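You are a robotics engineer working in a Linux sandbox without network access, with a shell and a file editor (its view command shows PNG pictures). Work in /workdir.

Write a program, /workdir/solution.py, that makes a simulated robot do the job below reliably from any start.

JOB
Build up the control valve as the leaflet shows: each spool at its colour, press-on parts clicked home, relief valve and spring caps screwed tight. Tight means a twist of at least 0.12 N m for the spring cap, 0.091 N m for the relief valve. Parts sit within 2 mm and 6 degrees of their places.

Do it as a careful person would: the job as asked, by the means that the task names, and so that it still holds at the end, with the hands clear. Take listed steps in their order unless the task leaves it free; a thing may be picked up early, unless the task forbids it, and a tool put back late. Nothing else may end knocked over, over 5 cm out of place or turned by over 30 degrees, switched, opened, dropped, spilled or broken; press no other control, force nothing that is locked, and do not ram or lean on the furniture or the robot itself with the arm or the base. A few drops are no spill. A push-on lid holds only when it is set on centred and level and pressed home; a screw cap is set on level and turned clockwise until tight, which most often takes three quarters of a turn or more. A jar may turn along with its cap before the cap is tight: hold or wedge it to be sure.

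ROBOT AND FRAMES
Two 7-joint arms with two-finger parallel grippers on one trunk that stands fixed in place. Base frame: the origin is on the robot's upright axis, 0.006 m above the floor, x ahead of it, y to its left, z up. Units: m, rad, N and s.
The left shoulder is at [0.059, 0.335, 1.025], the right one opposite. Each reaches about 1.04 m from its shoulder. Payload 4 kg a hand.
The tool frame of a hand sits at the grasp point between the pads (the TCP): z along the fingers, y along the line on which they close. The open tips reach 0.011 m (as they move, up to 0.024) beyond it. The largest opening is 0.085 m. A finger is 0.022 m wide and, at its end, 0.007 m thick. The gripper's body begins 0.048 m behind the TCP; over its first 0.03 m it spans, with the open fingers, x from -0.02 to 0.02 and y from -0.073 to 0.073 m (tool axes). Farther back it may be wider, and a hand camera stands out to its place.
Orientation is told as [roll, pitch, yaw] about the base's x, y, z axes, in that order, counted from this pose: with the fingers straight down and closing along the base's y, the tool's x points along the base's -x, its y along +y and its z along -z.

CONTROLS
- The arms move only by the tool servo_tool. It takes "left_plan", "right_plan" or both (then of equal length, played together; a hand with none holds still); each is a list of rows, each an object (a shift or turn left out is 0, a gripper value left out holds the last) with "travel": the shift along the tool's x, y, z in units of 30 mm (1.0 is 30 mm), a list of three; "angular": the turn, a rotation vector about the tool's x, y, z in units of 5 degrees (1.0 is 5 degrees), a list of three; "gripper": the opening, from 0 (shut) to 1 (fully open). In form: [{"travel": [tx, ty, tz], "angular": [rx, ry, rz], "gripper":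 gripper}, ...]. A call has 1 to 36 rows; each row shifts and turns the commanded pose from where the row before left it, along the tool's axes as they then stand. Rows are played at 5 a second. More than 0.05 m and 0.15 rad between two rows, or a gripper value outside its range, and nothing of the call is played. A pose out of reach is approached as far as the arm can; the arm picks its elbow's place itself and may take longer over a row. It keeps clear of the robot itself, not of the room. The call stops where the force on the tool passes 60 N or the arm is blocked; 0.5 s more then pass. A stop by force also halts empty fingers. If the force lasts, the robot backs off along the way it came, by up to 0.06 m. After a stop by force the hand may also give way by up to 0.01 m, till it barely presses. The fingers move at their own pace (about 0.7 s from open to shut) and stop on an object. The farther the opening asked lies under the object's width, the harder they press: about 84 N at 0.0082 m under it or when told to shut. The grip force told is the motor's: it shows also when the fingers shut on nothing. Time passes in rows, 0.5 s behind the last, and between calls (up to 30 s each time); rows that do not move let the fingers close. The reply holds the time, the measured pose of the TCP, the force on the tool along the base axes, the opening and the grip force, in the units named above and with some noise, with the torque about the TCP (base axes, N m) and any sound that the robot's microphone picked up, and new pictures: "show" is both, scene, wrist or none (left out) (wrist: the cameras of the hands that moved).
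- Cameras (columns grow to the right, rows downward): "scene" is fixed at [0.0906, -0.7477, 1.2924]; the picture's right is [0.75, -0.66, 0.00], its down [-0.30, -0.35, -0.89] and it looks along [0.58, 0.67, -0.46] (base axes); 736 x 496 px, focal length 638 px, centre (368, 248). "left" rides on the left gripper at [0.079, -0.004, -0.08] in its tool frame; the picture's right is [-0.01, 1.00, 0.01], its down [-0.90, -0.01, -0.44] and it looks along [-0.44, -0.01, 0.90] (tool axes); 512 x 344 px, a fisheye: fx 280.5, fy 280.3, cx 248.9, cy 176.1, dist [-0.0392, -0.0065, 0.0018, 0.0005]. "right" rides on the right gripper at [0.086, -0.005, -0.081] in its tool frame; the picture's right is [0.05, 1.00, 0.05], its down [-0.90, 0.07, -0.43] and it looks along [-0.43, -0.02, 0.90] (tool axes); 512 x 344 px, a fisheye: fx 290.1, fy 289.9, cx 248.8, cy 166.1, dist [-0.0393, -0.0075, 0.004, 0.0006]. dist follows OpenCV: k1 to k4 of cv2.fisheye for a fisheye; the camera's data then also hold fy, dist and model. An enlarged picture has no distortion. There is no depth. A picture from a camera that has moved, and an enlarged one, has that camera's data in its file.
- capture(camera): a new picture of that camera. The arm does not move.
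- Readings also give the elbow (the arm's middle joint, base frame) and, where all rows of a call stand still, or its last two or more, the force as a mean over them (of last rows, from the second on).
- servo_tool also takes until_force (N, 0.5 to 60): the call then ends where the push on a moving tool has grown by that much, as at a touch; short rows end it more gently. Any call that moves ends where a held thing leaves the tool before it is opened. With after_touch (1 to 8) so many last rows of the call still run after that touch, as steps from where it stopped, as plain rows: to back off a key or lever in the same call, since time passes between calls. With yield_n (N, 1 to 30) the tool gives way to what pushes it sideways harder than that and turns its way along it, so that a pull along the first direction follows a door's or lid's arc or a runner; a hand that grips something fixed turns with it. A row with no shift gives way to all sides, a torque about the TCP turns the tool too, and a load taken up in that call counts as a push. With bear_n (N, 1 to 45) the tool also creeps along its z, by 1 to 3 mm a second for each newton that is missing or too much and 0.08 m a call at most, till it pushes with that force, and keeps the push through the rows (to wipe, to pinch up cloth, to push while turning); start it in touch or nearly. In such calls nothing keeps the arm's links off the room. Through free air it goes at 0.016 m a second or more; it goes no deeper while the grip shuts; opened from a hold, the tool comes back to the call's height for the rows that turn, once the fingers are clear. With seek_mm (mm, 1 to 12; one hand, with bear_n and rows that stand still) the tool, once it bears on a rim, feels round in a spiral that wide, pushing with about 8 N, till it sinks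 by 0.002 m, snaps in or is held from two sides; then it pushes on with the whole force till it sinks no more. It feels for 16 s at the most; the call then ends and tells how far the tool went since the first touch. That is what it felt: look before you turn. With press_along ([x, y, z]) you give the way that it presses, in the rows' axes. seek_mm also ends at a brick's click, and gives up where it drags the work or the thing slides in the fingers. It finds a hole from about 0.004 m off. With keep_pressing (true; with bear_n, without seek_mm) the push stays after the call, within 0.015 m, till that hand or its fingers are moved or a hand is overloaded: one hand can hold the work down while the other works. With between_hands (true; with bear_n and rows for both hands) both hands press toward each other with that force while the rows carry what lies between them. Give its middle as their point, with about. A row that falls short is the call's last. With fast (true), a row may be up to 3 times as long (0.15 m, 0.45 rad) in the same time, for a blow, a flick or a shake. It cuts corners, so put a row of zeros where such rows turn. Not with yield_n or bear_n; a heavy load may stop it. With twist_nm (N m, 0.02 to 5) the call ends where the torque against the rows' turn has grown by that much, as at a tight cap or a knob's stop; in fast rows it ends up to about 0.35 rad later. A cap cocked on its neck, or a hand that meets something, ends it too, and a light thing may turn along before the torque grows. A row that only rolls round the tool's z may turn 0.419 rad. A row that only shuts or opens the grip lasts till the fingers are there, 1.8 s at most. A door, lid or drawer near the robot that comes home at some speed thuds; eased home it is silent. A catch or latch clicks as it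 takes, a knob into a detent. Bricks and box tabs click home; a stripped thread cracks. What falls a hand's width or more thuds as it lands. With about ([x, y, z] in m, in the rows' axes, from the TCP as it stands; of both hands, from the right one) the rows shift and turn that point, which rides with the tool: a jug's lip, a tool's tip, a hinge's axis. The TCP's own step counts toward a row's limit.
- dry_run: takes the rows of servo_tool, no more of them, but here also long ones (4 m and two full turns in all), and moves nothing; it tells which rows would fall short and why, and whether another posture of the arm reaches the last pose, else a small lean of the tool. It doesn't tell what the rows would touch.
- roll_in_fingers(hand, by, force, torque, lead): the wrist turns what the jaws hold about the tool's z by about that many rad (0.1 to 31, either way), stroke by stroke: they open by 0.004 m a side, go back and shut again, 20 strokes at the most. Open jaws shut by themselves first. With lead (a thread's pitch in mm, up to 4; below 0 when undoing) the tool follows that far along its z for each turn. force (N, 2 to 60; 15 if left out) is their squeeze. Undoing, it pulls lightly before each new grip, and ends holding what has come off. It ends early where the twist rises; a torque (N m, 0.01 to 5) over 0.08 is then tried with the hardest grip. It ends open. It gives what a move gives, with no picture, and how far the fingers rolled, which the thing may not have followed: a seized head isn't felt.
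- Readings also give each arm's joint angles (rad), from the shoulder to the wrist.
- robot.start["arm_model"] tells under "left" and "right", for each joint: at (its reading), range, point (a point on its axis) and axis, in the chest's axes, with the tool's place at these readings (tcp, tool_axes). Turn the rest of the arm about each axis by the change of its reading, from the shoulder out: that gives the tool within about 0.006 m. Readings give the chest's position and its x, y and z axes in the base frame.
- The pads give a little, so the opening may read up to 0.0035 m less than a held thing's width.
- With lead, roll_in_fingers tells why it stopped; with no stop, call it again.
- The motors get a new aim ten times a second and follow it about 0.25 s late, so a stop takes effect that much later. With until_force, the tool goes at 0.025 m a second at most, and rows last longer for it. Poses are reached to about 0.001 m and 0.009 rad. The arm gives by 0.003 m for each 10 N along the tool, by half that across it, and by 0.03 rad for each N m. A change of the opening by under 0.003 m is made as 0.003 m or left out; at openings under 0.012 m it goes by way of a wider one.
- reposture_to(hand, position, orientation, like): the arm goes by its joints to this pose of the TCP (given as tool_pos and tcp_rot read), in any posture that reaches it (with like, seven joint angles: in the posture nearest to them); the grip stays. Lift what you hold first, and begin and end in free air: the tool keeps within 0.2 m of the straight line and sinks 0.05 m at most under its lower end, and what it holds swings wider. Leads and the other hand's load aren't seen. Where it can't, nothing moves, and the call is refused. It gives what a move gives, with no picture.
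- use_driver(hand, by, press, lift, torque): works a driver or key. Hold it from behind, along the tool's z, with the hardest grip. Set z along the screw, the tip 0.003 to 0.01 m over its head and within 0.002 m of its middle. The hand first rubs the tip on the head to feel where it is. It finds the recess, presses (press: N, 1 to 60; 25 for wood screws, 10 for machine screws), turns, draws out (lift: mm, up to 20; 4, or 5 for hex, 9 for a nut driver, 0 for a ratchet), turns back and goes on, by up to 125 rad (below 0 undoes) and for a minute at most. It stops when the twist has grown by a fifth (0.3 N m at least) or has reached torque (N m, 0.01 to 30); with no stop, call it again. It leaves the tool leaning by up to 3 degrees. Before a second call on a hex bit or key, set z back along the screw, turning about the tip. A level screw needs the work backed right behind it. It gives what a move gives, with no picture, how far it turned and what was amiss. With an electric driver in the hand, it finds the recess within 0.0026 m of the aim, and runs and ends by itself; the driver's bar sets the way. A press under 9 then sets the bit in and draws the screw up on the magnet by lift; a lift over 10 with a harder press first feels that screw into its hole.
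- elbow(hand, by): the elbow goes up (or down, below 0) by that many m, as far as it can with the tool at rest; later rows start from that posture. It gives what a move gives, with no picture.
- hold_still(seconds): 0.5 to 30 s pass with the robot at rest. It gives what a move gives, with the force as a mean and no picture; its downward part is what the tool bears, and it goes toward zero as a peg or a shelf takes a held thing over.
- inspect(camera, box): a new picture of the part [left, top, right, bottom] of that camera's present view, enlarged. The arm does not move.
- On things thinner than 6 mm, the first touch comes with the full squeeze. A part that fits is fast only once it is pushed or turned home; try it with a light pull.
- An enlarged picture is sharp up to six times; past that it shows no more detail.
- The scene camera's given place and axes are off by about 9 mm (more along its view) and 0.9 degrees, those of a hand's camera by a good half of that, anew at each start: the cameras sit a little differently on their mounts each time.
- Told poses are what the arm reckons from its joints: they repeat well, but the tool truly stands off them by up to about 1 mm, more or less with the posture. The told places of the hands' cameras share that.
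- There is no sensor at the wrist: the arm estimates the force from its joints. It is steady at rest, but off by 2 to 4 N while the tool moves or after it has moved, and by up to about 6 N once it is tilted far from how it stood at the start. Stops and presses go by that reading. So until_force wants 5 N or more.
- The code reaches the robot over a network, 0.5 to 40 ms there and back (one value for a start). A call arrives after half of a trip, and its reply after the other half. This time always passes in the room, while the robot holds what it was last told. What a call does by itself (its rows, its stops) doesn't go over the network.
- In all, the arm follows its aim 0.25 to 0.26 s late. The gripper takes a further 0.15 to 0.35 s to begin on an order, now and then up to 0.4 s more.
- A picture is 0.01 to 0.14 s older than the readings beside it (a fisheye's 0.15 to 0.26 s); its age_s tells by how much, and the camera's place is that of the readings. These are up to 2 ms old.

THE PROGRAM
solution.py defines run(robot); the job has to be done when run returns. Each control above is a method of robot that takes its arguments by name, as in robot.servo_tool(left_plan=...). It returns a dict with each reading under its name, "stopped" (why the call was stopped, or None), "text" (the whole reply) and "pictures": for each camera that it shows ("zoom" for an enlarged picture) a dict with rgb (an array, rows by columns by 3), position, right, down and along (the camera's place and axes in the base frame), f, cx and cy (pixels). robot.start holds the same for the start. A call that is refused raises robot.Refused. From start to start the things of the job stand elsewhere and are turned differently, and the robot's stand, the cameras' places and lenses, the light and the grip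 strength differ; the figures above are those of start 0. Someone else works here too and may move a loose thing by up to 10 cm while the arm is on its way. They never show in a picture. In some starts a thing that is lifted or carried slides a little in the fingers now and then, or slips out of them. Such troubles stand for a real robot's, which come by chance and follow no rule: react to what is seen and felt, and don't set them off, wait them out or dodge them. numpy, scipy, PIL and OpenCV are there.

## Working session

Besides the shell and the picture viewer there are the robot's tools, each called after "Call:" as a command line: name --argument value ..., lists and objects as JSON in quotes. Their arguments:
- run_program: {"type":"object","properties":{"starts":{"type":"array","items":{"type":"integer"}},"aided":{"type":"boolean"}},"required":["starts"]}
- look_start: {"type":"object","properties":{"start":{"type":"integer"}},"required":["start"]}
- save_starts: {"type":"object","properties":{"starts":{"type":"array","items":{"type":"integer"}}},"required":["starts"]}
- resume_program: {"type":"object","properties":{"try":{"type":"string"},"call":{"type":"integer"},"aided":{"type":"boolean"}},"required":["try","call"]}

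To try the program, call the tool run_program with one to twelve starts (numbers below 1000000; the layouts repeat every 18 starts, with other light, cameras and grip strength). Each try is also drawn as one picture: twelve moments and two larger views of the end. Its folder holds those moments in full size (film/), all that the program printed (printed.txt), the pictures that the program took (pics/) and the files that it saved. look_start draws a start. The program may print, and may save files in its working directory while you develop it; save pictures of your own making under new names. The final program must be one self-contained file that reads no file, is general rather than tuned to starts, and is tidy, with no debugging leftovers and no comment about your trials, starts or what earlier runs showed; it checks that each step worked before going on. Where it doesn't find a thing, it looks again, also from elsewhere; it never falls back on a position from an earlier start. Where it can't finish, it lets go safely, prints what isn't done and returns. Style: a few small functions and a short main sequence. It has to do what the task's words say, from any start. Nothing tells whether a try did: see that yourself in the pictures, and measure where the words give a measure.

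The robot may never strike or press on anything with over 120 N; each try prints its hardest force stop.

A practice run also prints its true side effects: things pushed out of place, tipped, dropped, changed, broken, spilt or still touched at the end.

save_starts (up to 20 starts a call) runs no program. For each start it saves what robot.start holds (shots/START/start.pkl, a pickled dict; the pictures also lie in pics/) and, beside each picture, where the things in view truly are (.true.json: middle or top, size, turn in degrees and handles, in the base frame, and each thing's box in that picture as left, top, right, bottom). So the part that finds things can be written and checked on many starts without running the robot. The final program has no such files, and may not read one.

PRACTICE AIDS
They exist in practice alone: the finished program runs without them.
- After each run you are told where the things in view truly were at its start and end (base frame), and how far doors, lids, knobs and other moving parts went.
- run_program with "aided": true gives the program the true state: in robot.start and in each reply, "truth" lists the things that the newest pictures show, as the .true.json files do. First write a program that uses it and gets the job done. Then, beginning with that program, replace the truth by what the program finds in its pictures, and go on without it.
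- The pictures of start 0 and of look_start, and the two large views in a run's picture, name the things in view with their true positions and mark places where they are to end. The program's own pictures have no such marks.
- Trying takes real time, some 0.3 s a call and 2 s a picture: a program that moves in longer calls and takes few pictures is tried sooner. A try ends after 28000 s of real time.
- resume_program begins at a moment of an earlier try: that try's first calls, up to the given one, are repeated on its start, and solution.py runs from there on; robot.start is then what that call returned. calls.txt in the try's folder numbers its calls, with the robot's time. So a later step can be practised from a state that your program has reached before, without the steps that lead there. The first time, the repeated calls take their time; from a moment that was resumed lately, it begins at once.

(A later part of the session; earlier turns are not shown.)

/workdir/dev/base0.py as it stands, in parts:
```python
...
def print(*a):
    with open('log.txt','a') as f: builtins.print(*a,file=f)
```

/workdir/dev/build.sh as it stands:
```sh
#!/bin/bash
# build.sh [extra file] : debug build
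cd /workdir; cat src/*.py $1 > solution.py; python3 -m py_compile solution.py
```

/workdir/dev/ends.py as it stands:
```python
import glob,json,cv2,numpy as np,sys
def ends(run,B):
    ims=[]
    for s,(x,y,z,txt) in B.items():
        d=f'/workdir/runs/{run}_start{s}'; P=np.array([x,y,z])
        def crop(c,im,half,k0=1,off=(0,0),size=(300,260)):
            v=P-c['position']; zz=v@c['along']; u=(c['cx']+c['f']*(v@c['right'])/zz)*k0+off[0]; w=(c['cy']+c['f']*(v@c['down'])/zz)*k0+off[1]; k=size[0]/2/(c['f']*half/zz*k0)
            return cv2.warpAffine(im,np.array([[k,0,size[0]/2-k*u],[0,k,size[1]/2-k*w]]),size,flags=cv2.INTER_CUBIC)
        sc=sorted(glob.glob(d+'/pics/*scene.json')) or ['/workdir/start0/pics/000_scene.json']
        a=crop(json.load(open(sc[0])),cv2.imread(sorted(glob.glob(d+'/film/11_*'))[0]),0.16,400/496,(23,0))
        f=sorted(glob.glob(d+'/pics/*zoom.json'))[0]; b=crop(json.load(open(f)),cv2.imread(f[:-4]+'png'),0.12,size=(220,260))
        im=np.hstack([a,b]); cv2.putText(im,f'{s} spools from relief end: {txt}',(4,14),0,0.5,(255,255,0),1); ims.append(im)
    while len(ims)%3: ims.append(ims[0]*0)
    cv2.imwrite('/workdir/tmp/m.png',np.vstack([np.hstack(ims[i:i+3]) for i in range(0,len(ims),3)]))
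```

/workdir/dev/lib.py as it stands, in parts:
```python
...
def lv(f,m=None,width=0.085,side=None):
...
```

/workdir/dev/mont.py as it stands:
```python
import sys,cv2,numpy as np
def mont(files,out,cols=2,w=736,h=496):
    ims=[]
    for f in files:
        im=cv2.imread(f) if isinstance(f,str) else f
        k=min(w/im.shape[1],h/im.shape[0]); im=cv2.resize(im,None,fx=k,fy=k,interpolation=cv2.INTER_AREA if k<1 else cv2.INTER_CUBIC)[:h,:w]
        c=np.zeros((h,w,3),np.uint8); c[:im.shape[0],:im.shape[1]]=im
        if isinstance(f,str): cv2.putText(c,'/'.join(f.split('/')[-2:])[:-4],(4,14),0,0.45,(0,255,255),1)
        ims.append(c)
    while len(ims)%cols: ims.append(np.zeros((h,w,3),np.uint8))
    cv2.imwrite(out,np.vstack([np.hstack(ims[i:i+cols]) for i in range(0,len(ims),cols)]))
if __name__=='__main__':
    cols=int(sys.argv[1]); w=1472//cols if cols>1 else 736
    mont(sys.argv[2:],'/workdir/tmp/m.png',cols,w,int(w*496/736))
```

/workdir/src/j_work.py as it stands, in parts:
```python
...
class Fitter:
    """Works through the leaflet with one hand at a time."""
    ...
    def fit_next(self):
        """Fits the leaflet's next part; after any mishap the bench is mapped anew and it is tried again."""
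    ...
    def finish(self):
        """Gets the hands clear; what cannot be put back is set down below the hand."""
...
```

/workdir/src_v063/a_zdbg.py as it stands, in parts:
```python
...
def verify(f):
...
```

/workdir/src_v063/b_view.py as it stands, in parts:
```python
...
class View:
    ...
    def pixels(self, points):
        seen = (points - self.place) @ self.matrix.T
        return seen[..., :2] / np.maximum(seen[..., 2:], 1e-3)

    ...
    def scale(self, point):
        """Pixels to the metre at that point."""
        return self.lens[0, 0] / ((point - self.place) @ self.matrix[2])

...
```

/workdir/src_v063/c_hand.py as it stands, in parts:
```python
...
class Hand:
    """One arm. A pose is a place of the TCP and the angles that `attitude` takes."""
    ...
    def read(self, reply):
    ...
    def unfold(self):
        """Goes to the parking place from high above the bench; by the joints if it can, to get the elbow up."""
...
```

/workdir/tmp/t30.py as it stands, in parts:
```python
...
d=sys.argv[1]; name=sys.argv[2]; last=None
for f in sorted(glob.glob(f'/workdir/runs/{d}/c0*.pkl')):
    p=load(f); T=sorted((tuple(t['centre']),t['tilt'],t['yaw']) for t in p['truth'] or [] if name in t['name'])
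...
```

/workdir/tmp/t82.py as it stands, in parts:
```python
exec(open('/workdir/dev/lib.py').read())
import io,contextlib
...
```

```bash
cd /workdir && cat > tmp/t83.py <<'EOF'
exec(open('/workdir/dev/lib.py').read())
ims=[]
for d,P in (('064_start150',(.644,-.09,.85)),('065_start154',(.578,-.04,.86)),('066_start158',(.582,-.17,.85))):
    for f in sorted(glob.glob(f'/workdir/runs/{d}/c0*.pkl')):
        v=lv(f); px=v.pixels(np.array(P)); r=v.scale(np.array(P))*0.13; size=450;k=size/2/r
        im=cv2.warpAffine(v.rgb[...,::-1].copy(),np.array([[k,0,size/2-k*px[0]],[0,k,size/2-k*px[1]]]),(size,size),flags=cv2.INTER_CUBIC)
        cv2.putText(im,d,(3,14),0,0.5,(255,255,0),1); ims.append(im); print([t['name'] for t in v.truth])
cv2.imwrite('/workdir/tmp/m.png',np.vstack([np.hstack(ims[i::2]) for i in (0,1)]))
EOF
python3 tmp/t83.py
```

```text
['blue-collared spool', 'centring spring', 'yellow-collared spool', 'centring spring', 'red-collared spool', 'centring spring', 'port plug', 'port plug', 'relief valve', 'tamper cap', 'spool seal', 'spool seal', 'spool seal', 'spring retainer', 'spring retainer', 'spring retainer']
['blue-collared spool', 'centring spring', 'yellow-collared spool', 'centring spring', 'red-collared spool', 'centring spring', 'port plug', 'port plug', 'relief valve', 'tamper cap', 'spool seal', 'spool seal', 'spool seal', 'spring retainer', 'spring retainer', 'spring retainer']
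['blue-collared spool', 'centring spring', 'yellow-collared spool', 'centring spring', 'red-collared spool', 'centring spring', 'port plug', 'port plug', 'relief valve', 'tamper cap', 'spool seal', 'spool seal', 'spool seal', 'spring retainer', 'spring retainer', 'spring retainer']
['blue-collared spool', 'centring spring', 'yellow-collared spool', 'centring spring', 'red-collared spool', 'centring spring', 'port plug', 'port plug', 'relief valve', 'tamper cap', 'spool seal', 'spool seal', 'spool seal', 'spring retainer', 'spring retainer', 'spring retainer']
['blue-collared spool', 'centring spring', 'yellow-collared spool', 'centring spring', 'red-collared spool', 'centring spring', 'port plug', 'port plug', 'relief valve', 'tamper cap', 'spool seal', 'spool seal', 'spool seal', 'spring retainer', 'spring retainer', 'spring retainer']
['blue-collared spool', 'centring spring', 'yellow-collared spool', 'centring spring', 'red-collared spool', 'centring spring', 'port plug', 'port plug', 'relief valve', 'tamper cap', 'spool seal', 'spool seal', 'spool seal', 'spring retainer', 'spring retainer', 'spring retainer']
```

View /workdir/tmp/m.png

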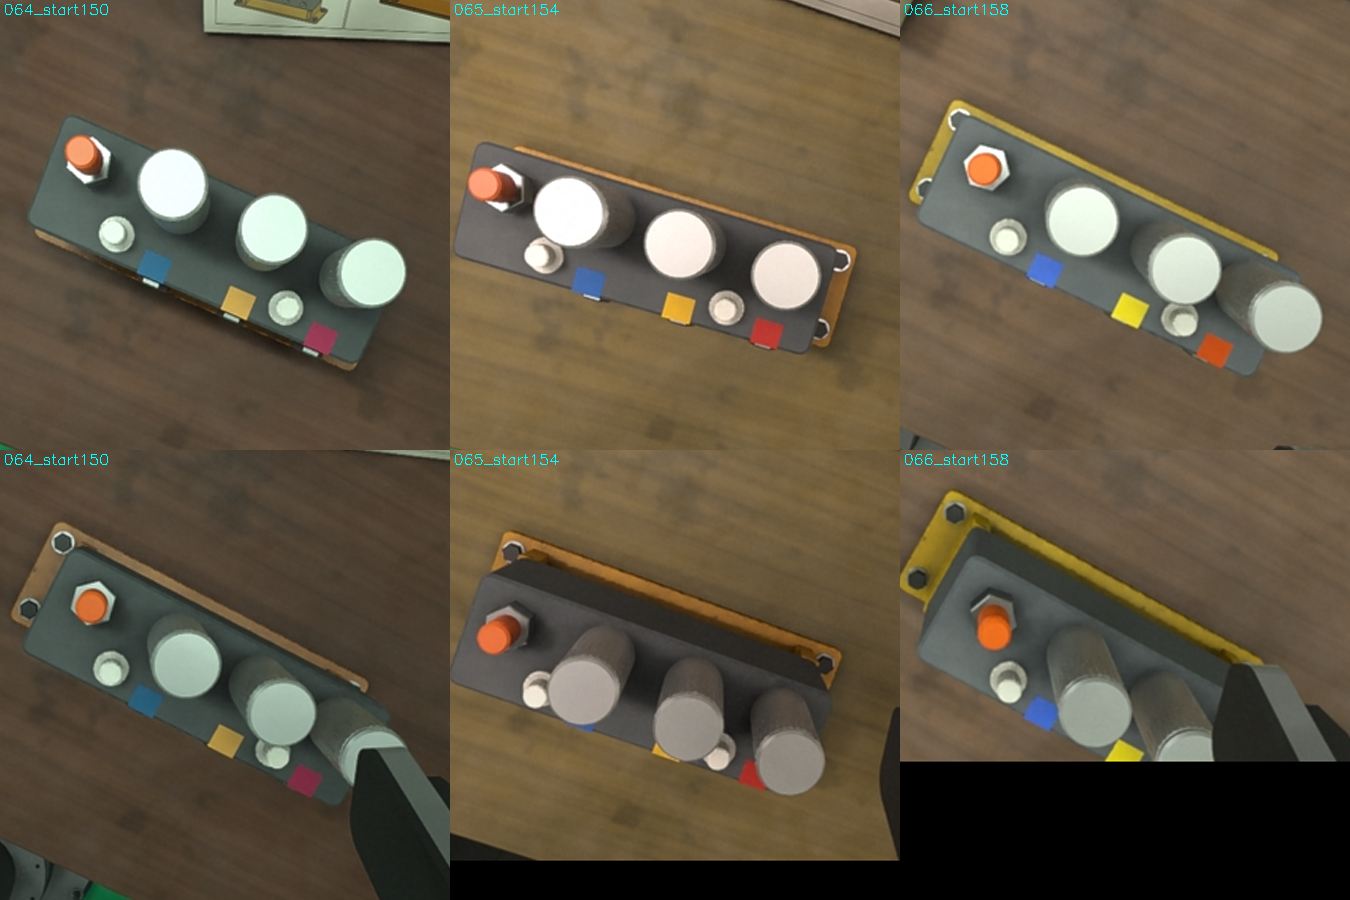

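```bash
cd /workdir && cmp solution.py tmp/final_v063.py && echo same
```

```text
same
```

Call:
run_program --starts '[160,161,162,163,164,165,166,167,168,169,170,171]'

```text
start 160: the program ran to its end; ended at 1436 s after 573 calls; force stops 0; side effects: none; picture: runs/067_start160/film.png
truly, at the start (base frame, m): blue-collared spool middle [0.686, 0.253, 0.809], turned -177.0 degrees; centring spring middle [0.534, -0.24, 0.754], turned 162.0 degrees; yellow-collared spool middle [0.681, 0.157, 0.809], turned -18.0 degrees; centring spring middle [0.509, 0.062, 0.754], turned 162.0 degrees; red-collared spool middle [0.683, 0.205, 0.809], turned 166.0 degrees; centring spring middle [0.555, 0.326, 0.754], turned 69.0 degrees; port plug middle [0.62, -0.314, 0.753], turned 15.0 degrees; port plug middle [0.436, -0.466, 0.753], turned -164.0 degrees; relief valve middle [0.679, 0.109, 0.813], turned -44.0 degrees; tamper cap middle [0.558, -0.029, 0.752], turned 152.0 degrees; spool seal middle [0.623, -0.386, 0.747], turned -139.0 degrees; spool seal middle [0.684, -0.216, 0.747], turned -115.0 degrees; spool seal middle [0.723, -0.287, 0.747], turned -122.0 degrees; spring retainer middle [0.482, 0.185, 0.748], turned -107.0 degrees; spring retainer middle [0.533, 0.147, 0.748], turned 69.0 degrees; spring retainer middle [0.496, -0.296, 0.748], turned 145.0 degrees
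truly, at the end (base frame, m): blue-collared spool middle [0.635, -0.081, 0.828], turned -176.0 degrees; centring spring middle [0.633, -0.136, 0.871], turned 162.0 degrees; yellow-collared spool middle [0.632, -0.136, 0.828], turned -18.0 degrees; centring spring middle [0.629, -0.192, 0.871], turned 145.0 degrees; red-collared spool middle [0.63, -0.192, 0.828], turned -179.0 degrees; centring spring middle [0.635, -0.081, 0.871], turned 99.0 degrees; port plug middle [0.599, -0.163, 0.846], turned -45.0 degrees; port plug middle [0.604, -0.051, 0.846], turned 166.0 degrees; relief valve middle [0.638, -0.025, 0.841], turned -141.0 degrees; tamper cap middle [0.638, -0.025, 0.866], turned 137.0 degrees; spool seal middle [0.629, -0.192, 0.848], turned -144.0 degrees; spring retainer middle [0.632, -0.136, 0.889], turned -107.0 degrees; spring retainer middle [0.635, -0.081, 0.889], turned 53.0 degrees; spring retainer middle [0.63, -0.192, 0.889], turned 145.0 degrees; spring cap middle [0.635, -0.081, 0.873], turned 86.0 degrees; spring cap middle [0.632, -0.136, 0.873], turned -68.0 degrees
spring cap: it is no longer where it was
The valve is built up.

start 161: the program ran to its end; ended at 1481 s after 581 calls; force stops 0; side effects: none; picture: runs/067_start161/film.png
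truly, at the start (base frame, m): blue-collared spool middle [0.52, 0.263, 0.811], turned -179.0 degrees; centring spring middle [0.445, 0.095, 0.751], turned -16.0 degrees; yellow-collared spool middle [0.577, 0.174, 0.811], turned 64.0 degrees; centring spring middle [0.38, -0.266, 0.751], turned -158.0 degrees; red-collared spool middle [0.549, 0.219, 0.811], turned -106.0 degrees; centring spring middle [0.423, -0.181, 0.751], turned 94.0 degrees; port plug middle [0.53, 0.419, 0.75], turned 43.0 degrees; port plug middle [0.512, -0.369, 0.75], turned -174.0 degrees; relief valve middle [0.605, 0.129, 0.816], turned 36.0 degrees; tamper cap middle [0.372, 0.061, 0.748], turned -151.0 degrees; spool seal middle [0.454, 0.139, 0.743], turned -30.0 degrees; spool seal middle [0.523, -0.192, 0.743], turned -6.0 degrees; spool seal middle [0.423, -0.05, 0.743], turned -74.0 degrees; spring retainer middle [0.471, -0.458, 0.744], turned 149.0 degrees; spring retainer middle [0.753, -0.33, 0.744], turned -167.0 degrees; spring retainer middle [0.37, 0.187, 0.744], turned -136.0 degrees
truly, at the end (base frame, m): blue-collared spool middle [0.549, 0.004, 0.832], turned -179.0 degrees; centring spring middle [0.554, -0.057, 0.879], turned -68.0 degrees; yellow-collared spool middle [0.554, -0.057, 0.832], turned 64.0 degrees; centring spring middle [0.549, 0.004, 0.879], turned -157.0 degrees; red-collared spool middle [0.559, -0.118, 0.832], turned -91.0 degrees; centring spring middle [0.559, -0.118, 0.879], turned 94.0 degrees; port plug middle [0.511, 0.032, 0.852], turned 43.0 degrees; port plug middle [0.522, -0.09, 0.852], turned 129.0 degrees; relief valve middle [0.543, 0.066, 0.846], turned -56.0 degrees; tamper cap middle [0.543, 0.066, 0.874], turned -151.0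 degrees; spool seal middle [0.559, -0.118, 0.854], turned -30.0 degrees; spool seal middle [0.549, 0.005, 0.854], turned 7.0 degrees; spool seal middle [0.554, -0.056, 0.854], turned -45.0 degrees; spring retainer middle [0.554, -0.057, 0.899], turned 149.0 degrees; spring retainer middle [0.549, 0.004, 0.899], turned -168.0 degrees; spring retainer middle [0.559, -0.118, 0.899], turned -136.0 degrees
port plug: the fingers did not close on it
The valve is built up.

start 162: the program ran to its end; ended at 1433 s after 564 calls; force stops 0; side effects: none; picture: runs/067_start162/film.png
truly, at the start (base frame, m): red-collared spool middle [0.706, 0.293, 0.799], turned -15.0 degrees; centring spring middle [0.739, 0.437, 0.746], turned -70.0 degrees; yellow-collared spool middle [0.713, 0.248, 0.799], turned 125.0 degrees; centring spring middle [0.493, -0.138, 0.746], turned -48.0 degrees; blue-collared spool middle [0.699, 0.339, 0.799], turned -85.0 degrees; centring spring middle [0.465, 0.14, 0.746], turned -126.0 degrees; port plug middle [0.641, 0.121, 0.745], turned 74.0 degrees; port plug middle [0.592, -0.326, 0.745], turned -153.0 degrees; relief valve middle [0.72, 0.202, 0.803], turned 56.0 degrees; tamper cap middle [0.495, -0.232, 0.744], turned 143.0 degrees; spool seal middle [0.579, -0.419, 0.739], turned 175.0 degrees; spool seal middle [0.58, 0.002, 0.739], turned 6.0 degrees; spool seal middle [0.537, 0.305, 0.739], turned -39.0 degrees; spring retainer middle [0.551, 0.088, 0.74], turned -62.0 degrees; spring retainer middle [0.491, 0.001, 0.74], turned 93.0 degrees; spring cap middle [0.749, -0.231, 0.751], turned -41.0 degrees
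truly, at the end (base frame, m): red-collared spool middle [0.66, -0.025, 0.817], turned -15.0 degrees; centring spring middle [0.659, -0.025, 0.858], turned -98.0 degrees; yellow-collared spool middle [0.663, -0.078, 0.817], turned 108.0 degrees; centring spring middle [0.664, -0.079, 0.858], turned -49.0 degrees; blue-collared spool middle [0.667, -0.132, 0.817], turned -83.0 degrees; centring spring middle [0.666, -0.132, 0.858], turned -112.0 degrees; port plug middle [0.628, 0.0, 0.835], turned 104.0 degrees; port plug middle [0.635, -0.107, 0.835], turned 132.0 degrees; relief valve middle [0.656, 0.029, 0.83], turned -60.0 degrees; tamper cap middle [0.656, 0.029, 0.854], turned 140.0 degrees; spool seal middle [0.667, -0.132, 0.836], turned 111.0 degrees; spool seal middle [0.66, -0.025, 0.836], turned -28.0 degrees; spool seal middle [0.663, -0.078, 0.836], turned 58.0 degrees; spring retainer middle [0.66, -0.025, 0.876], turned -107.0 degrees; spring retainer middle [0.667, -0.132, 0.876], turned 93.0 degrees; spring cap middle [0.667, -0.132, 0.86], turned -78.0 degrees
The valve is built up.

start 163: the program ran to its end; ended at 1341 s after 526 calls; force stops 0; side effects: none; picture: runs/067_start163/film.png
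truly, at the start (base frame, m): red-collared spool middle [0.724, 0.217, 0.811], turned -120.0 degrees; centring spring middle [0.49, -0.144, 0.755], turned 109.0 degrees; yellow-collared spool middle [0.736, 0.12, 0.811], turned -62.0 degrees; centring spring middle [0.589, -0.249, 0.755], turned -27.0 degrees; blue-collared spool middle [0.73, 0.169, 0.811], turned -82.0 degrees; centring spring middle [0.473, 0.187, 0.755], turned -22.0 degrees; port plug middle [0.634, 0.154, 0.754], turned 27.0 degrees; port plug middle [0.622, 0.108, 0.754], turned 4.0 degrees; relief valve middle [0.742, 0.071, 0.815], turned 14.0 degrees; tamper cap middle [0.52, -0.386, 0.752], turned 173.0 degrees; spool seal middle [0.56, -0.166, 0.747], turned -125.0 degrees; spool seal middle [0.592, -0.473, 0.747], turned -34.0 degrees; spool seal middle [0.537, -0.067, 0.747], turned 4.0 degrees; spring retainer middle [0.544, -0.125, 0.748], turned -100.0 degrees; spring retainer middle [0.57, 0.057, 0.748], turned -138.0 degrees; spring retainer middle [0.484, 0.003, 0.748], turned 103.0 degrees
truly, at the end (base frame, m): red-collared spool middle [0.651, -0.029, 0.83], turned -119.0 degrees; centring spring middle [0.651, -0.143, 0.874], turned 109.0 degrees; yellow-collared spool middle [0.651, -0.086, 0.83], turned -61.0 degrees; centring spring middle [0.651, -0.086, 0.874], turned -27.0 degrees; blue-collared spool middle [0.65, -0.143, 0.83], turned -83.0 degrees; centring spring middle [0.652, -0.029, 0.874], turned -22.0 degrees; port plug middle [0.619, 0.0, 0.85], turned 57.0 degrees; port plug middle [0.618, -0.114, 0.849], turned -86.0 degrees; relief valve middle [0.652, 0.028, 0.844], turned -139.0 degrees; tamper cap middle [0.652, 0.028, 0.869], turned 158.0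 degrees; spool seal middle [0.651, -0.029, 0.851], turned -108.0 degrees; spool seal middle [0.65, -0.143, 0.851], turned -96.0 degrees; spool seal middle [0.651, -0.086, 0.851], turned 20.0 degrees; spring retainer middle [0.651, -0.086, 0.893], turned -176.0 degrees; spring retainer middle [0.651, -0.029, 0.893], turned 177.0 degrees; spring retainer middle [0.65, -0.143, 0.893], turned 103.0 degrees
The valve is built up.

start 164: the program ran to its end; ended at 2047 s after 849 calls; force stops 0; side effects: none; picture: runs/067_start164/film.png
truly, at the start (base frame, m): red-collared spool middle [0.564, 0.322, 0.805], turned -1.0 degrees; centring spring middle [0.516, -0.042, 0.746], turned 1.0 degrees; yellow-collared spool middle [0.561, 0.374, 0.805], turned -146.0 degrees; centring spring middle [0.758, 0.287, 0.746], turned 173.0 degrees; blue-collared spool middle [0.558, 0.425, 0.805], turned -99.0 degrees; centring spring middle [0.537, -0.178, 0.746], turned 89.0 degrees; port plug middle [0.438, 0.188, 0.744], turned 3.0 degrees; port plug middle [0.57, -0.193, 0.744], turned -103.0 degrees; relief valve middle [0.567, 0.271, 0.809], turned -148.0 degrees; tamper cap middle [0.667, 0.304, 0.743], turned -178.0 degrees; spool seal middle [0.498, 0.038, 0.738], turned -76.0 degrees; spool seal middle [0.68, -0.079, 0.738], turned 61.0 degrees; spool seal middle [0.557, -0.1, 0.738], turned 126.0 degrees; spring retainer middle [0.755, -0.104, 0.739], turned 120.0 degrees; spring retainer middle [0.433, 0.377, 0.739], turned 153.0 degrees; spring retainer middle [0.483, 0.133, 0.739], turned -33.0 degrees
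truly, at the end (base frame, m): red-collared spool middle [0.598, 0.112, 0.824], turned -1.0 degrees; centring spring middle [0.613, 0.055, 0.871], turned 23.0 degrees; yellow-collared spool middle [0.613, 0.055, 0.824], turned -146.0 degrees; centring spring middle [0.599, 0.113, 0.871], turned 171.0 degrees; blue-collared spool middle [0.627, -0.003, 0.824], turned -100.0 degrees; centring spring middle [0.628, -0.003, 0.871], turned 98.0 degrees; port plug middle [0.587, 0.017, 0.845], turned -68.0 degrees; port plug middle [0.558, 0.134, 0.845], turned -103.0 degrees; relief valve middle [0.584, 0.171, 0.839], turned 52.0 degrees; tamper cap middle [0.584, 0.171, 0.866], turned 167.0 degrees; spool seal middle [0.613, 0.055, 0.846], turned -71.0 degrees; spool seal middle [0.627, -0.004, 0.846], turned 123.0 degrees; spring retainer middle [0.598, 0.112, 0.891], turned 120.0 degrees; spring retainer middle [0.627, -0.003, 0.891], turned 153.0 degrees; spring retainer middle [0.613, 0.055, 0.891], turned -3.0 degrees; spring cap middle [0.599, 0.113, 0.873], turned -57.0 degrees
seal: it is not home
seal: it is not home
seal: it is not home
spring: the fingers did not close on it
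The valve is built up.

start 165: the program ran to its end; ended at 1366 s after 546 calls; force stops 0; side effects: none; picture: runs/067_start165/film.png
truly, at the start (base frame, m): red-collared spool middle [0.733, 0.252, 0.821], turned 69.0 degrees; centring spring middle [0.637, 0.116, 0.763], turned 59.0 degrees; yellow-collared spool middle [0.758, 0.153, 0.821], turned -116.0 degrees; centring spring middle [0.536, -0.006, 0.763], turned 34.0 degrees; blue-collared spool middle [0.745, 0.202, 0.821], turned 150.0 degrees; centring spring middle [0.544, -0.418, 0.763], turned -175.0 degrees; port plug middle [0.543, -0.216, 0.761], turned -70.0 degrees; port plug middle [0.553, -0.081, 0.761], turned 37.0 degrees; relief valve middle [0.771, 0.104, 0.825], turned -35.0 degrees; tamper cap middle [0.558, -0.281, 0.76], turned 114.0 degrees; spool seal middle [0.75, -0.073, 0.755], turned 128.0 degrees; spool seal middle [0.567, 0.196, 0.755], turned 60.0 degrees; spring retainer middle [0.527, -0.158, 0.756], turned 130.0 degrees; spring retainer middle [0.502, 0.26, 0.756], turned 29.0 degrees; spring retainer middle [0.733, -0.204, 0.756], turned -62.0 degrees; spring cap middle [0.737, -0.27, 0.781], turned -135.0 degrees
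truly, at the end (base frame, m): red-collared spool middle [0.657, -0.069, 0.84], turned 53.0 degrees; centring spring middle [0.657, -0.068, 0.886], turned 58.0 degrees; yellow-collared spool middle [0.652, -0.127, 0.84], turned -130.0 degrees; centring spring middle [0.653, -0.127, 0.886], turned 34.0 degrees; blue-collared spool middle [0.648, -0.186, 0.84], turned 135.0 degrees; centring spring middle [0.648, -0.186, 0.886], turned -176.0 degrees; port plug middle [0.616, -0.154, 0.86], turned -129.0 degrees; port plug middle [0.626, -0.036, 0.86], turned 37.0 degrees; relief valve middle [0.661, -0.01, 0.854], turned -166.0 degrees; tamper cap middle [0.661, -0.01, 0.881], turned 114.0 degrees; spool seal middle [0.648, -0.186, 0.861], turned 30.0 degrees; spring retainer middle [0.648, -0.186, 0.905], turned 55.0 degrees; spring retainer middle [0.652, -0.127, 0.905], turned 29.0 degrees; spring cap middle [0.652, -0.127, 0.887], turned 94.0 degrees; spring cap middle [0.657, -0.068, 0.887], turned 23.0 degrees; spring cap middle [0.648, -0.186, 0.887], turned 81.0 degrees
seal: the fingers did not close on it
The valve is built up.

start 166: the program ran to its end; ended at 1949 s after 754 calls; force stops 0; side effects: none; picture: runs/067_start166/film.png
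truly, at the start (base frame, m): red-collared spool middle [0.669, 0.228, 0.808], turned 7.0 degrees; centring spring middle [0.562, 0.417, 0.746], turned 116.0 degrees; yellow-collared spool middle [0.673, 0.336, 0.808], turned 116.0 degrees; centring spring middle [0.826, 0.373, 0.746], turned 51.0 degrees; blue-collared spool middle [0.671, 0.282, 0.808], turned -20.0 degrees; centring spring middle [0.586, 0.248, 0.746], turned -47.0 degrees; port plug middle [0.58, -0.187, 0.745], turned -144.0 degrees; port plug middle [0.621, -0.31, 0.745], turned 57.0 degrees; relief valve middle [0.668, 0.174, 0.812], turned -154.0 degrees; tamper cap middle [0.393, -0.281, 0.743], turned 164.0 degrees; spool seal middle [0.553, 0.345, 0.738], turned 17.0 degrees; spool seal middle [0.474, 0.092, 0.738], turned -133.0 degrees; spool seal middle [0.41, -0.086, 0.738], turned -43.0 degrees; spring retainer middle [0.669, -0.025, 0.739], turned 174.0 degrees; spring retainer middle [0.467, -0.035, 0.739], turned 68.0 degrees; spring retainer middle [0.396, -0.322, 0.739], turned -61.0 degrees
truly, at the end (base frame, m): red-collared spool middle [0.587, 0.032, 0.829], turned 7.0 degrees; centring spring middle [0.572, -0.092, 0.877], turned 113.0 degrees; yellow-collared spool middle [0.579, -0.03, 0.829], turned 116.0 degrees; centring spring middle [0.586, 0.032, 0.877], turned 51.0 degrees; blue-collared spool middle [0.572, -0.092, 0.829], turned -21.0 degrees; centring spring middle [0.58, -0.03, 0.877], turned -51.0 degrees; port plug middle [0.555, 0.068, 0.85], turned -129.0 degrees; port plug middle [0.54, -0.057, 0.85], turned -3.0 degrees; relief valve middle [0.594, 0.095, 0.844], turned -18.0 degrees; tamper cap middle [0.594, 0.095, 0.872], turned 164.0 degrees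; spool seal middle [0.579, -0.03, 0.851], turned 70.0 degrees; spool seal middle [0.587, 0.033, 0.851], turned 75.0 degrees; spool seal middle [0.572, -0.092, 0.851], turned -45.0 degrees; spring retainer middle [0.58, -0.03, 0.898], turned 54.0 degrees; spring retainer middle [0.572, -0.092, 0.898], turned -69.0 degrees; spring cap middle [0.572, -0.092, 0.879], turned -89.0 degrees
seal: the fingers did not close on it
seal: it slipped out of the fingers
seal: something is in the way on the bench
seal: something is in the way on the bench
seal: something is in the way on the bench
seal: something is in the way on the bench
The valve is built up.

start 167: the program ran to its end; ended at 1368 s after 529 calls; force stops 0; side effects: none; picture: runs/067_start167/film.png
truly, at the start (base frame, m): blue-collared spool middle [0.65, 0.54, 0.819], turned 30.0 degrees; centring spring middle [0.543, 0.458, 0.762], turned -91.0 degrees; yellow-collared spool middle [0.658, 0.491, 0.819], turned 167.0 degrees; centring spring middle [0.613, -0.156, 0.762], turned -160.0 degrees; red-collared spool middle [0.667, 0.441, 0.819], turned -113.0 degrees; centring spring middle [0.606, -0.237, 0.762], turned 62.0 degrees; port plug middle [0.565, 0.17, 0.761], turned 41.0 degrees; port plug middle [0.558, -0.191, 0.761], turned 9.0 degrees; relief valve middle [0.675, 0.392, 0.823], turned 137.0 degrees; tamper cap middle [0.753, 0.18, 0.759], turned 92.0 degrees; spool seal middle [0.572, -0.085, 0.754], turned -89.0 degrees; spool seal middle [0.69, 0.187, 0.754], turned -87.0 degrees; spool seal middle [0.422, 0.361, 0.754], turned 83.0 degrees; spring retainer middle [0.515, -0.069, 0.755], turned -87.0 degrees; spring retainer middle [0.693, 0.309,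 0.755], turned 30.0 degrees; spring retainer middle [0.723, -0.251, 0.755], turned -38.0 degrees
truly, at the end (base frame, m): blue-collared spool middle [0.637, 0.14, 0.839], turned 32.0 degrees; centring spring middle [0.656, 0.025, 0.884], turned -90.0 degrees; yellow-collared spool middle [0.646, 0.082, 0.839], turned 168.0 degrees; centring spring middle [0.647, 0.082, 0.884], turned -159.0 degrees; red-collared spool middle [0.655, 0.025, 0.839], turned -143.0 degrees; centring spring middle [0.637, 0.14, 0.884], turned 31.0 degrees; port plug middle [0.599, 0.163, 0.858], turned 71.0 degrees; port plug middle [0.618, 0.048, 0.858], turned -52.0 degrees; relief valve middle [0.628, 0.197, 0.853], turned 114.0 degrees; tamper cap middle [0.628, 0.197, 0.879], turned 89.0 degrees; spool seal middle [0.655, 0.025, 0.86], turned -73.0 degrees; spool seal middle [0.646, 0.082, 0.86], turned 59.0 degrees; spring retainer middle [0.655, 0.025, 0.903], turned -42.0 degrees; spring retainer middle [0.637, 0.14, 0.903], turned -36.0 degrees; spring cap middle [0.655, 0.025, 0.885], turned 95.0 degrees; spring cap middle [0.637, 0.14, 0.885], turned 84.0 degrees
seal: the fingers did not close on it
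The valve is built up.

start 168: the program ran to its end; ended at 1327 s after 525 calls; force stops 0; side effects: none; picture: runs/067_start168/film.png
truly, at the start (base frame, m): blue-collared spool middle [0.691, 0.279, 0.799], turned -56.0 degrees; centring spring middle [0.501, -0.313, 0.744], turned -130.0 degrees; yellow-collared spool middle [0.616, 0.22, 0.799], turned -127.0 degrees; centring spring middle [0.457, -0.315, 0.744], turned 36.0 degrees; red-collared spool middle [0.654, 0.25, 0.799], turned 158.0 degrees; centring spring middle [0.556, -0.013, 0.744], turned 29.0 degrees; port plug middle [0.603, -0.453, 0.743], turned -19.0 degrees; port plug middle [0.6, 0.351, 0.743], turned 142.0 degrees; relief valve middle [0.578, 0.19, 0.803], turned 58.0 degrees; tamper cap middle [0.673, 0.38, 0.741], turned 45.0 degrees; spool seal middle [0.503, -0.055, 0.737], turned -58.0 degrees; spool seal middle [0.558, -0.159, 0.737], turned 152.0 degrees; spool seal middle [0.5, 0.07, 0.737], turned -17.0 degrees; spring retainer middle [0.451, -0.03, 0.738], turned 3.0 degrees; spring retainer middle [0.536, 0.381, 0.738], turned -10.0 degrees; spring retainer middle [0.847, 0.116, 0.738], turned -68.0 degrees
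truly, at the end (base frame, m): blue-collared spool middle [0.647, -0.056, 0.817], turned -56.0 degrees; centring spring middle [0.647, -0.057, 0.86], turned -130.0 degrees; yellow-collared spool middle [0.644, -0.112, 0.817], turned -127.0 degrees; centring spring middle [0.641, -0.167, 0.86], turned 36.0 degrees; red-collared spool middle [0.641, -0.167, 0.817], turned 128.0 degrees; centring spring middle [0.644, -0.112, 0.86], turned -16.0 degrees; port plug middle [0.61, -0.138, 0.836], turned -79.0 degrees; port plug middle [0.617, -0.027, 0.836], turned -172.0 degrees; relief valve middle [0.65, -0.001, 0.831], turned -7.0 degrees; tamper cap middle [0.65, -0.001, 0.856], turned 0.0 degrees; spool seal middle [0.64, -0.167, 0.837], turned -58.0 degrees; spool seal middle [0.647, -0.056, 0.837], turned 107.0 degrees; spool seal middle [0.644, -0.112, 0.837], turned -49.0 degrees; spring retainer middle [0.641, -0.167, 0.879], turned 3.0 degrees; spring retainer middle [0.644, -0.112, 0.879], turned 20.0 degrees; spring retainer middle [0.647, -0.056, 0.879], turned -70.0 degrees
The valve is built up.

start 169: the program ran to its end; ended at 1382 s after 558 calls; force stops 0; side effects: none; picture: runs/067_start169/film.png
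truly, at the start (base frame, m): red-collared spool middle [0.652, 0.168, 0.796], turned -95.0 degrees; centring spring middle [0.567, 0.208, 0.743], turned 43.0 degrees; yellow-collared spool middle [0.635, 0.211, 0.796], turned 151.0 degrees; centring spring middle [0.456, -0.355, 0.743], turned -147.0 degrees; blue-collared spool middle [0.668, 0.124, 0.796], turned 120.0 degrees; centring spring middle [0.545, 0.306, 0.743], turned 63.0 degrees; port plug middle [0.774, 0.34, 0.741], turned -167.0 degrees; port plug middle [0.42, -0.278, 0.741], turned -180.0 degrees; relief valve middle [0.685, 0.08, 0.8], turned -78.0 degrees; tamper cap middle [0.393, -0.027, 0.74], turned -44.0 degrees; spool seal middle [0.454, -0.404, 0.735], turned -70.0 degrees; spool seal middle [0.448, 0.028, 0.735], turned 32.0 degrees; spool seal middle [0.365, -0.059, 0.735], turned 66.0 degrees; spring retainer middle [0.38, -0.195, 0.736], turned 30.0 degrees; spring retainer middle [0.643, 0.33, 0.736], turned 140.0 degrees; spring retainer middle [0.466, -0.006, 0.736], turned 143.0 degrees
truly, at the end (base frame, m): red-collared spool middle [0.55, -0.018, 0.814], turned -95.0 degrees; centring spring middle [0.55, -0.018, 0.856], turned 58.0 degrees; yellow-collared spool middle [0.537, -0.07, 0.814], turned 151.0 degrees; centring spring middle [0.525, -0.123, 0.856], turned -146.0 degrees; centring spring middle [0.538, -0.07, 0.856], turned 65.0 degrees; port plug middle [0.526, 0.016, 0.832], turned 163.0 degrees; port plug middle [0.501, -0.09, 0.832], turned -118.0 degrees; relief valve middle [0.562, 0.035, 0.827], turned -97.0 degrees; tamper cap middle [0.562, 0.035, 0.852], turned -59.0 degrees; spool seal middle [0.537, -0.07, 0.834], turned -70.0 degrees; spool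 seal middle [0.55, -0.017, 0.834], turned 0.0 degrees; spool seal middle [0.525, -0.123, 0.834], turned 69.0 degrees; spring retainer middle [0.537, -0.07, 0.874], turned 32.0 degrees; spring retainer middle [0.525, -0.123, 0.874], turned 140.0 degrees; spring retainer middle [0.55, -0.018, 0.874], turned 98.0 degrees; spring cap middle [0.55, -0.017, 0.858], turned -16.0 degrees
retainer: the fingers did not close on it
The valve is built up.

start 170: the program ran to its end; ended at 1207 s after 489 calls; force stops 0; side effects: none; picture: runs/067_start170/film.png
truly, at the start (base frame, m): red-collared spool middle [0.629, 0.214, 0.807], turned -123.0 degrees; centring spring middle [0.431, -0.318, 0.747], turned -177.0 degrees; yellow-collared spool middle [0.667, 0.311, 0.807], turned -39.0 degrees; centring spring middle [0.545, 0.075, 0.747], turned 122.0 degrees; blue-collared spool middle [0.648, 0.263, 0.807], turned -117.0 degrees; centring spring middle [0.497, -0.449, 0.747], turned 167.0 degrees; port plug middle [0.526, 0.174, 0.746], turned 83.0 degrees; port plug middle [0.491, -0.352, 0.746], turned 173.0 degrees; relief valve middle [0.61, 0.165, 0.811], turned -116.0 degrees; tamper cap middle [0.55, -0.047, 0.744], turned 73.0 degrees; spool seal middle [0.521, 0.221, 0.739], turned 71.0 degrees; spool seal middle [0.442, -0.18, 0.739], turned 23.0 degrees; spool seal middle [0.612, -0.246, 0.739], turned 73.0 degrees; spring retainer middle [0.474, -0.053, 0.74], turned -116.0 degrees; spring retainer middle [0.484, 0.034, 0.74], turned -27.0 degrees; spring cap middle [0.684, -0.205, 0.753], turned -104.0 degrees
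truly, at the end (base frame, m): red-collared spool middle [0.626, -0.043, 0.827], turned -123.0 degrees; centring spring middle [0.617, -0.103, 0.874], turned -177.0 degrees; yellow-collared spool middle [0.617, -0.103, 0.827], turned -39.0 degrees; centring spring middle [0.627, -0.043, 0.874], turned 110.0 degrees; blue-collared spool middle [0.608, -0.162, 0.827], turned -102.0 degrees; centring spring middle [0.607, -0.163, 0.874], turned 165.0 degrees; port plug middle [0.597, -0.008, 0.847], turned 84.0 degrees; port plug middle [0.578, -0.127, 0.847], turned 98.0 degrees; relief valve middle [0.635, 0.017, 0.842], turned -81.0 degrees; tamper cap middle [0.635, 0.017, 0.869], turned 26.0 degrees; spool seal middle [0.617, -0.103, 0.849], turned 75.0 degrees; spool seal middle [0.608, -0.163, 0.849], turned 33.0 degrees; spring retainer middle [0.617, -0.103, 0.894], turned -116.0 degrees; spring retainer middle [0.608, -0.162, 0.894], turned -27.0 degrees; spring cap middle [0.626, -0.043, 0.876], turned 143.0 degrees; spring cap middle [0.608, -0.163, 0.876], turned 155.0 degrees
The valve is built up.

start 171: the program ran to its end; ended at 1312 s after 529 calls; force stops 0; side effects: none; picture: runs/067_start171/film.png
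truly, at the start (base frame, m): blue-collared spool middle [0.706, 0.202, 0.817], turned 79.0 degrees; centring spring middle [0.65, 0.369, 0.762], turned 19.0 degrees; yellow-collared spool middle [0.708, 0.154, 0.817], turned 47.0 degrees; centring spring middle [0.547, 0.252, 0.762], turned -120.0 degrees; red-collared spool middle [0.705, 0.251, 0.817], turned -24.0 degrees; centring spring middle [0.394, -0.162, 0.762], turned -22.0 degrees; port plug middle [0.62, -0.277, 0.76], turned 158.0 degrees; port plug middle [0.48, 0.213, 0.76], turned 5.0 degrees; relief valve middle [0.709, 0.106, 0.82], turned 85.0 degrees; tamper cap middle [0.477, 0.015, 0.759], turned 87.0 degrees; spool seal middle [0.465, -0.058, 0.754], turned 171.0 degrees; spool seal middle [0.583, -0.416, 0.754], turned 133.0 degrees; spool seal middle [0.451, 0.072, 0.754], turned -31.0 degrees; spring retainer middle [0.448, 0.175, 0.755], turned -160.0 degrees; spring retainer middle [0.538, 0.108, 0.755], turned -124.0 degrees; spring retainer middle [0.539, -0.208, 0.755], turned -164.0 degrees
truly, at the end (base frame, m): blue-collared spool middle [0.612, 0.022, 0.835], turned 78.0 degrees; centring spring middle [0.612, 0.021, 0.878], turned 17.0 degrees; yellow-collared spool middle [0.604, -0.034, 0.835], turned 47.0 degrees; centring spring middle [0.604, -0.033, 0.878], turned -120.0 degrees; red-collared spool middle [0.596, -0.089, 0.835], turned -23.0 degrees; centring spring middle [0.596, -0.09, 0.878], turned -22.0 degrees; port plug middle [0.568, -0.057, 0.854], turned 67.0 degrees; port plug middle [0.584, 0.054, 0.854], turned 20.0 degrees; relief valve middle [0.62, 0.077, 0.848], turned -96.0 degrees; tamper cap middle [0.62, 0.077, 0.874], turned 72.0 degrees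; spool seal middle [0.603, -0.034, 0.855], turned 127.0 degrees; spool seal middle [0.612, 0.022, 0.855], turned 179.0 degrees; spool seal middle [0.595, -0.089, 0.855], turned -16.0 degrees; spring retainer middle [0.604, -0.034, 0.897], turned -161.0 degrees; spring retainer middle [0.612, 0.022, 0.897], turned 176.0 degrees; spring retainer middle [0.596, -0.089, 0.897], turned -164.0 degrees
The valve is built up.
```

```bash
cd /workdir && cmp solution.py tmp/final_v063.py && python3 - <<'EOF'
exec(open('/workdir/dev/ends.py').read())
ends('067',{160:(.632,-.11,.845,'BYR'),161:(.554,-.04,.85,'BYR'),162:(.663,-.06,.835,'RYB'),163:(.651,-.07,.85,'RYB'),164:(.613,.07,.845,'RYB'),165:(.652,-.11,.86,'RYB'),166:(.58,-.01,.85,'RYB'),167:(.646,.1,.86,'BYR'),168:(.644,-.09,.84,'BYR'),169:(.537,-.05,.83,'RY(B)'),170:(.617,-.08,.85,'RYB'),171:(.604,-.01,.85,'BYR')})
EOF
```

```text
(no output)
```

View /workdir/tmp/m.png

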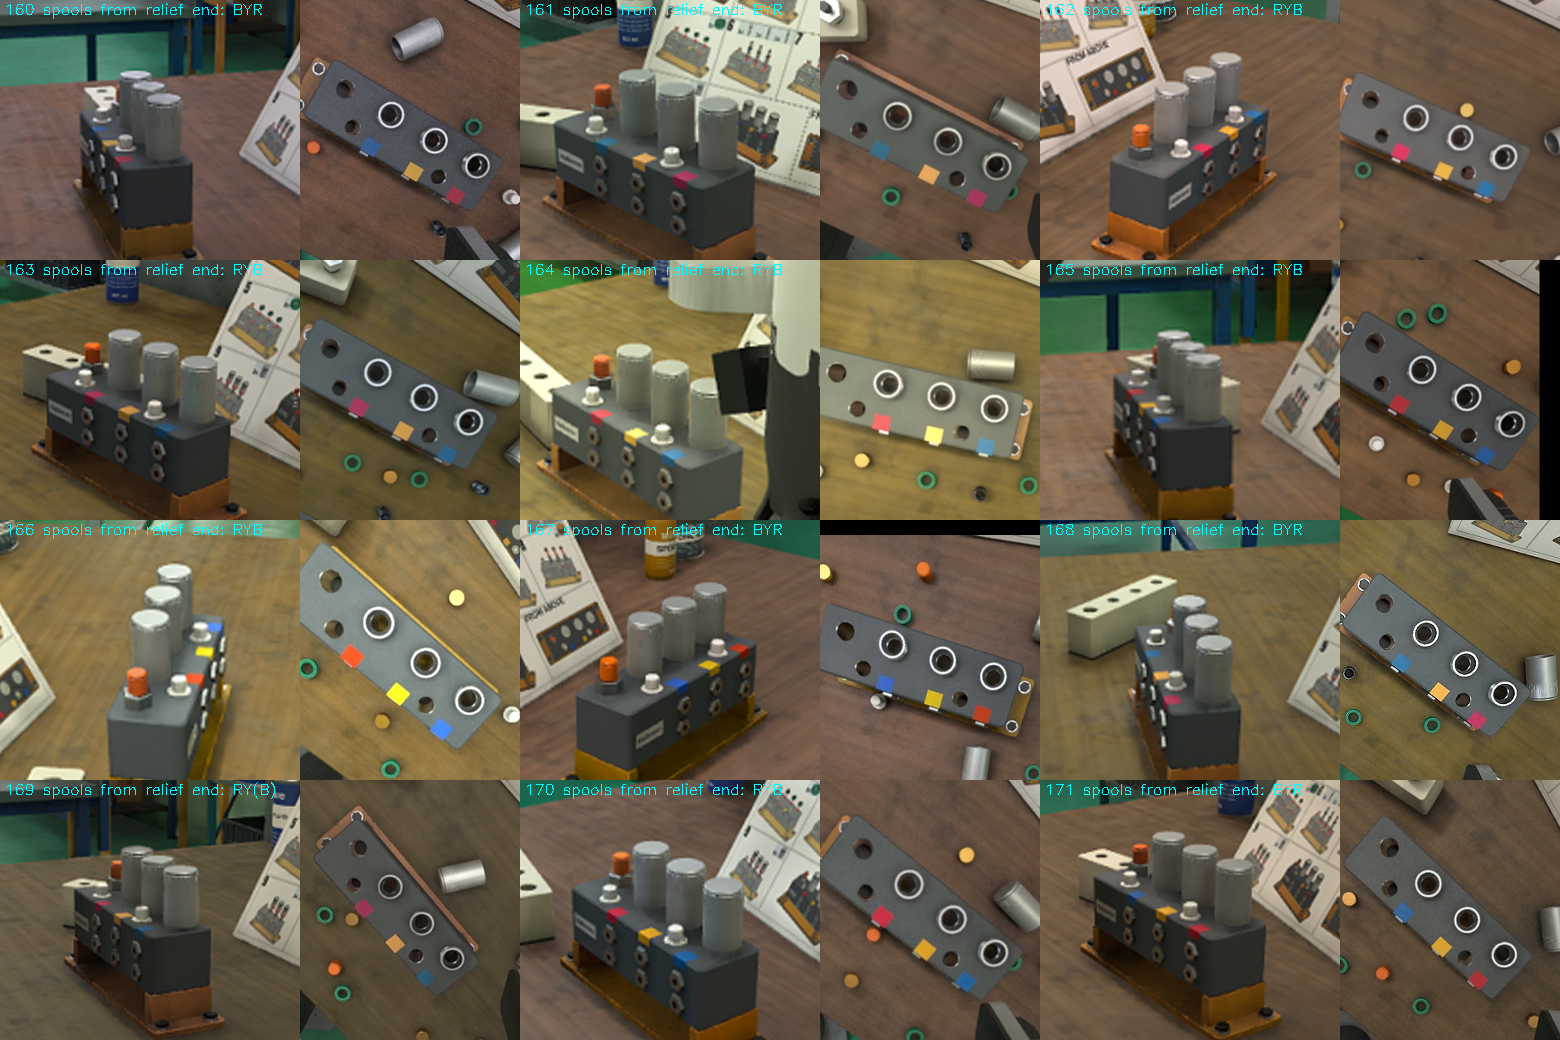

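```bash
cd /workdir && cat > tmp/x_seals.py <<'EOF'


def check_load(hand, tag): pass

def run(robot):
    robot = Spy(robot)
    hands = [Hand(robot, side) for side in ("right", "left")]
    for hand in hands:
        hand.unfold()
    f = Fitter(hands)
    try:
        for _ in range(7): f.fit_next()
    except Trouble as t: log('END', t)
    f.finish(); verify(f)
EOF
dev/build.sh tmp/x_seals.py
```

```text
(no output)
```

Call:
run_program --starts '[164,166]' --aided true

```text
start 164: the program ran to its end; ended at 561 s after 233 calls; force stops 0; side effects: none; picture: runs/068_start164/film.png
truly, at the start (base frame, m): red-collared spool middle [0.564, 0.322, 0.805], turned -1.0 degrees; centring spring middle [0.516, -0.042, 0.746], turned 1.0 degrees; yellow-collared spool middle [0.561, 0.374, 0.805], turned -146.0 degrees; centring spring middle [0.758, 0.287, 0.746], turned 173.0 degrees; blue-collared spool middle [0.558, 0.425, 0.805], turned -99.0 degrees; centring spring middle [0.537, -0.178, 0.746], turned 89.0 degrees; port plug middle [0.438, 0.188, 0.744], turned 3.0 degrees; port plug middle [0.57, -0.193, 0.744], turned -103.0 degrees; relief valve middle [0.567, 0.271, 0.809], turned -148.0 degrees; tamper cap middle [0.667, 0.304, 0.743], turned -178.0 degrees; spool seal middle [0.498, 0.038, 0.738], turned -76.0 degrees; spool seal middle [0.68, -0.079, 0.738], turned 61.0 degrees; spool seal middle [0.557, -0.1, 0.738], turned 126.0 degrees; spring retainer middle [0.755, -0.104, 0.739], turned 120.0 degrees; spring retainer middle [0.433, 0.377, 0.739], turned 153.0 degrees; spring retainer middle [0.483, 0.133, 0.739], turned -33.0 degrees
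truly, at the end (base frame, m): red-collared spool middle [0.564, 0.322, 0.805], turned -1.0 degrees; centring spring middle [0.516, -0.042, 0.746], turned 1.0 degrees; yellow-collared spool middle [0.561, 0.374, 0.805], turned -146.0 degrees; centring spring middle [0.758, 0.287, 0.746], turned 173.0 degrees; blue-collared spool middle [0.558, 0.425, 0.805], turned -99.0 degrees; centring spring middle [0.537, -0.178, 0.746], turned 89.0 degrees; port plug middle [0.587, 0.017, 0.845], turned -72.0 degrees; port plug middle [0.558, 0.134, 0.845], turned -103.0 degrees; relief valve middle [0.584, 0.171, 0.839], turned 52.0 degrees; tamper cap middle [0.584, 0.171, 0.866], turned -178.0 degrees; spool seal middle [0.613, 0.055, 0.846], turned -59.0 degrees; spool seal middle [0.599, 0.113, 0.846], turned -2.0 degrees; spool seal middle [0.627, -0.004, 0.846], turned 124.0 degrees; spring retainer middle [0.755, -0.104, 0.739], turned 120.0 degrees; spring retainer middle [0.433, 0.377, 0.739], turned 153.0 degrees; spring retainer middle [0.483, 0.133, 0.739], turned -33.0 degrees

start 166: the program ran to its end; ended at 530 s after 231 calls; force stops 0; side effects: none; picture: runs/068_start166/film.png
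truly, at the start (base frame, m): red-collared spool middle [0.669, 0.228, 0.808], turned 7.0 degrees; centring spring middle [0.562, 0.417, 0.746], turned 116.0 degrees; yellow-collared spool middle [0.673, 0.336, 0.808], turned 116.0 degrees; centring spring middle [0.826, 0.373, 0.746], turned 51.0 degrees; blue-collared spool middle [0.671, 0.282, 0.808], turned -20.0 degrees; centring spring middle [0.586, 0.248, 0.746], turned -47.0 degrees; port plug middle [0.58, -0.187, 0.745], turned -144.0 degrees; port plug middle [0.621, -0.31, 0.745], turned 57.0 degrees; relief valve middle [0.668, 0.174, 0.812], turned -154.0 degrees; tamper cap middle [0.393, -0.281, 0.743], turned 164.0 degrees; spool seal middle [0.553, 0.345, 0.738], turned 17.0 degrees; spool seal middle [0.474, 0.092, 0.738], turned -133.0 degrees; spool seal middle [0.41, -0.086, 0.738], turned -43.0 degrees; spring retainer middle [0.669, -0.025, 0.739], turned 174.0 degrees; spring retainer middle [0.467, -0.035, 0.739], turned 68.0 degrees; spring retainer middle [0.396, -0.322, 0.739], turned -61.0 degrees
truly, at the end (base frame, m): red-collared spool middle [0.669, 0.228, 0.808], turned 7.0 degrees; centring spring middle [0.562, 0.417, 0.746], turned 116.0 degrees; yellow-collared spool middle [0.673, 0.336, 0.808], turned 116.0 degrees; centring spring middle [0.826, 0.373, 0.746], turned 51.0 degrees; blue-collared spool middle [0.671, 0.282, 0.808], turned -20.0 degrees; centring spring middle [0.586, 0.248, 0.746], turned -47.0 degrees; port plug middle [0.555, 0.068, 0.85], turned -129.0 degrees; port plug middle [0.54, -0.057, 0.85], turned -3.0 degrees; relief valve middle [0.594, 0.095, 0.844], turned -18.0 degrees; tamper cap middle [0.594, 0.095, 0.872], turned 165.0 degrees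; spool seal middle [0.579, -0.03, 0.851], turned 59.0 degrees; spool seal middle [0.587, 0.033, 0.851], turned -132.0 degrees; spool seal middle [0.572, -0.092, 0.851], turned -45.0 degrees; spring retainer middle [0.669, -0.025, 0.739], turned 174.0 degrees; spring retainer middle [0.467, -0.035, 0.739], turned 68.0 degrees; spring retainer middle [0.396, -0.322, 0.739], turned -61.0 degrees
```

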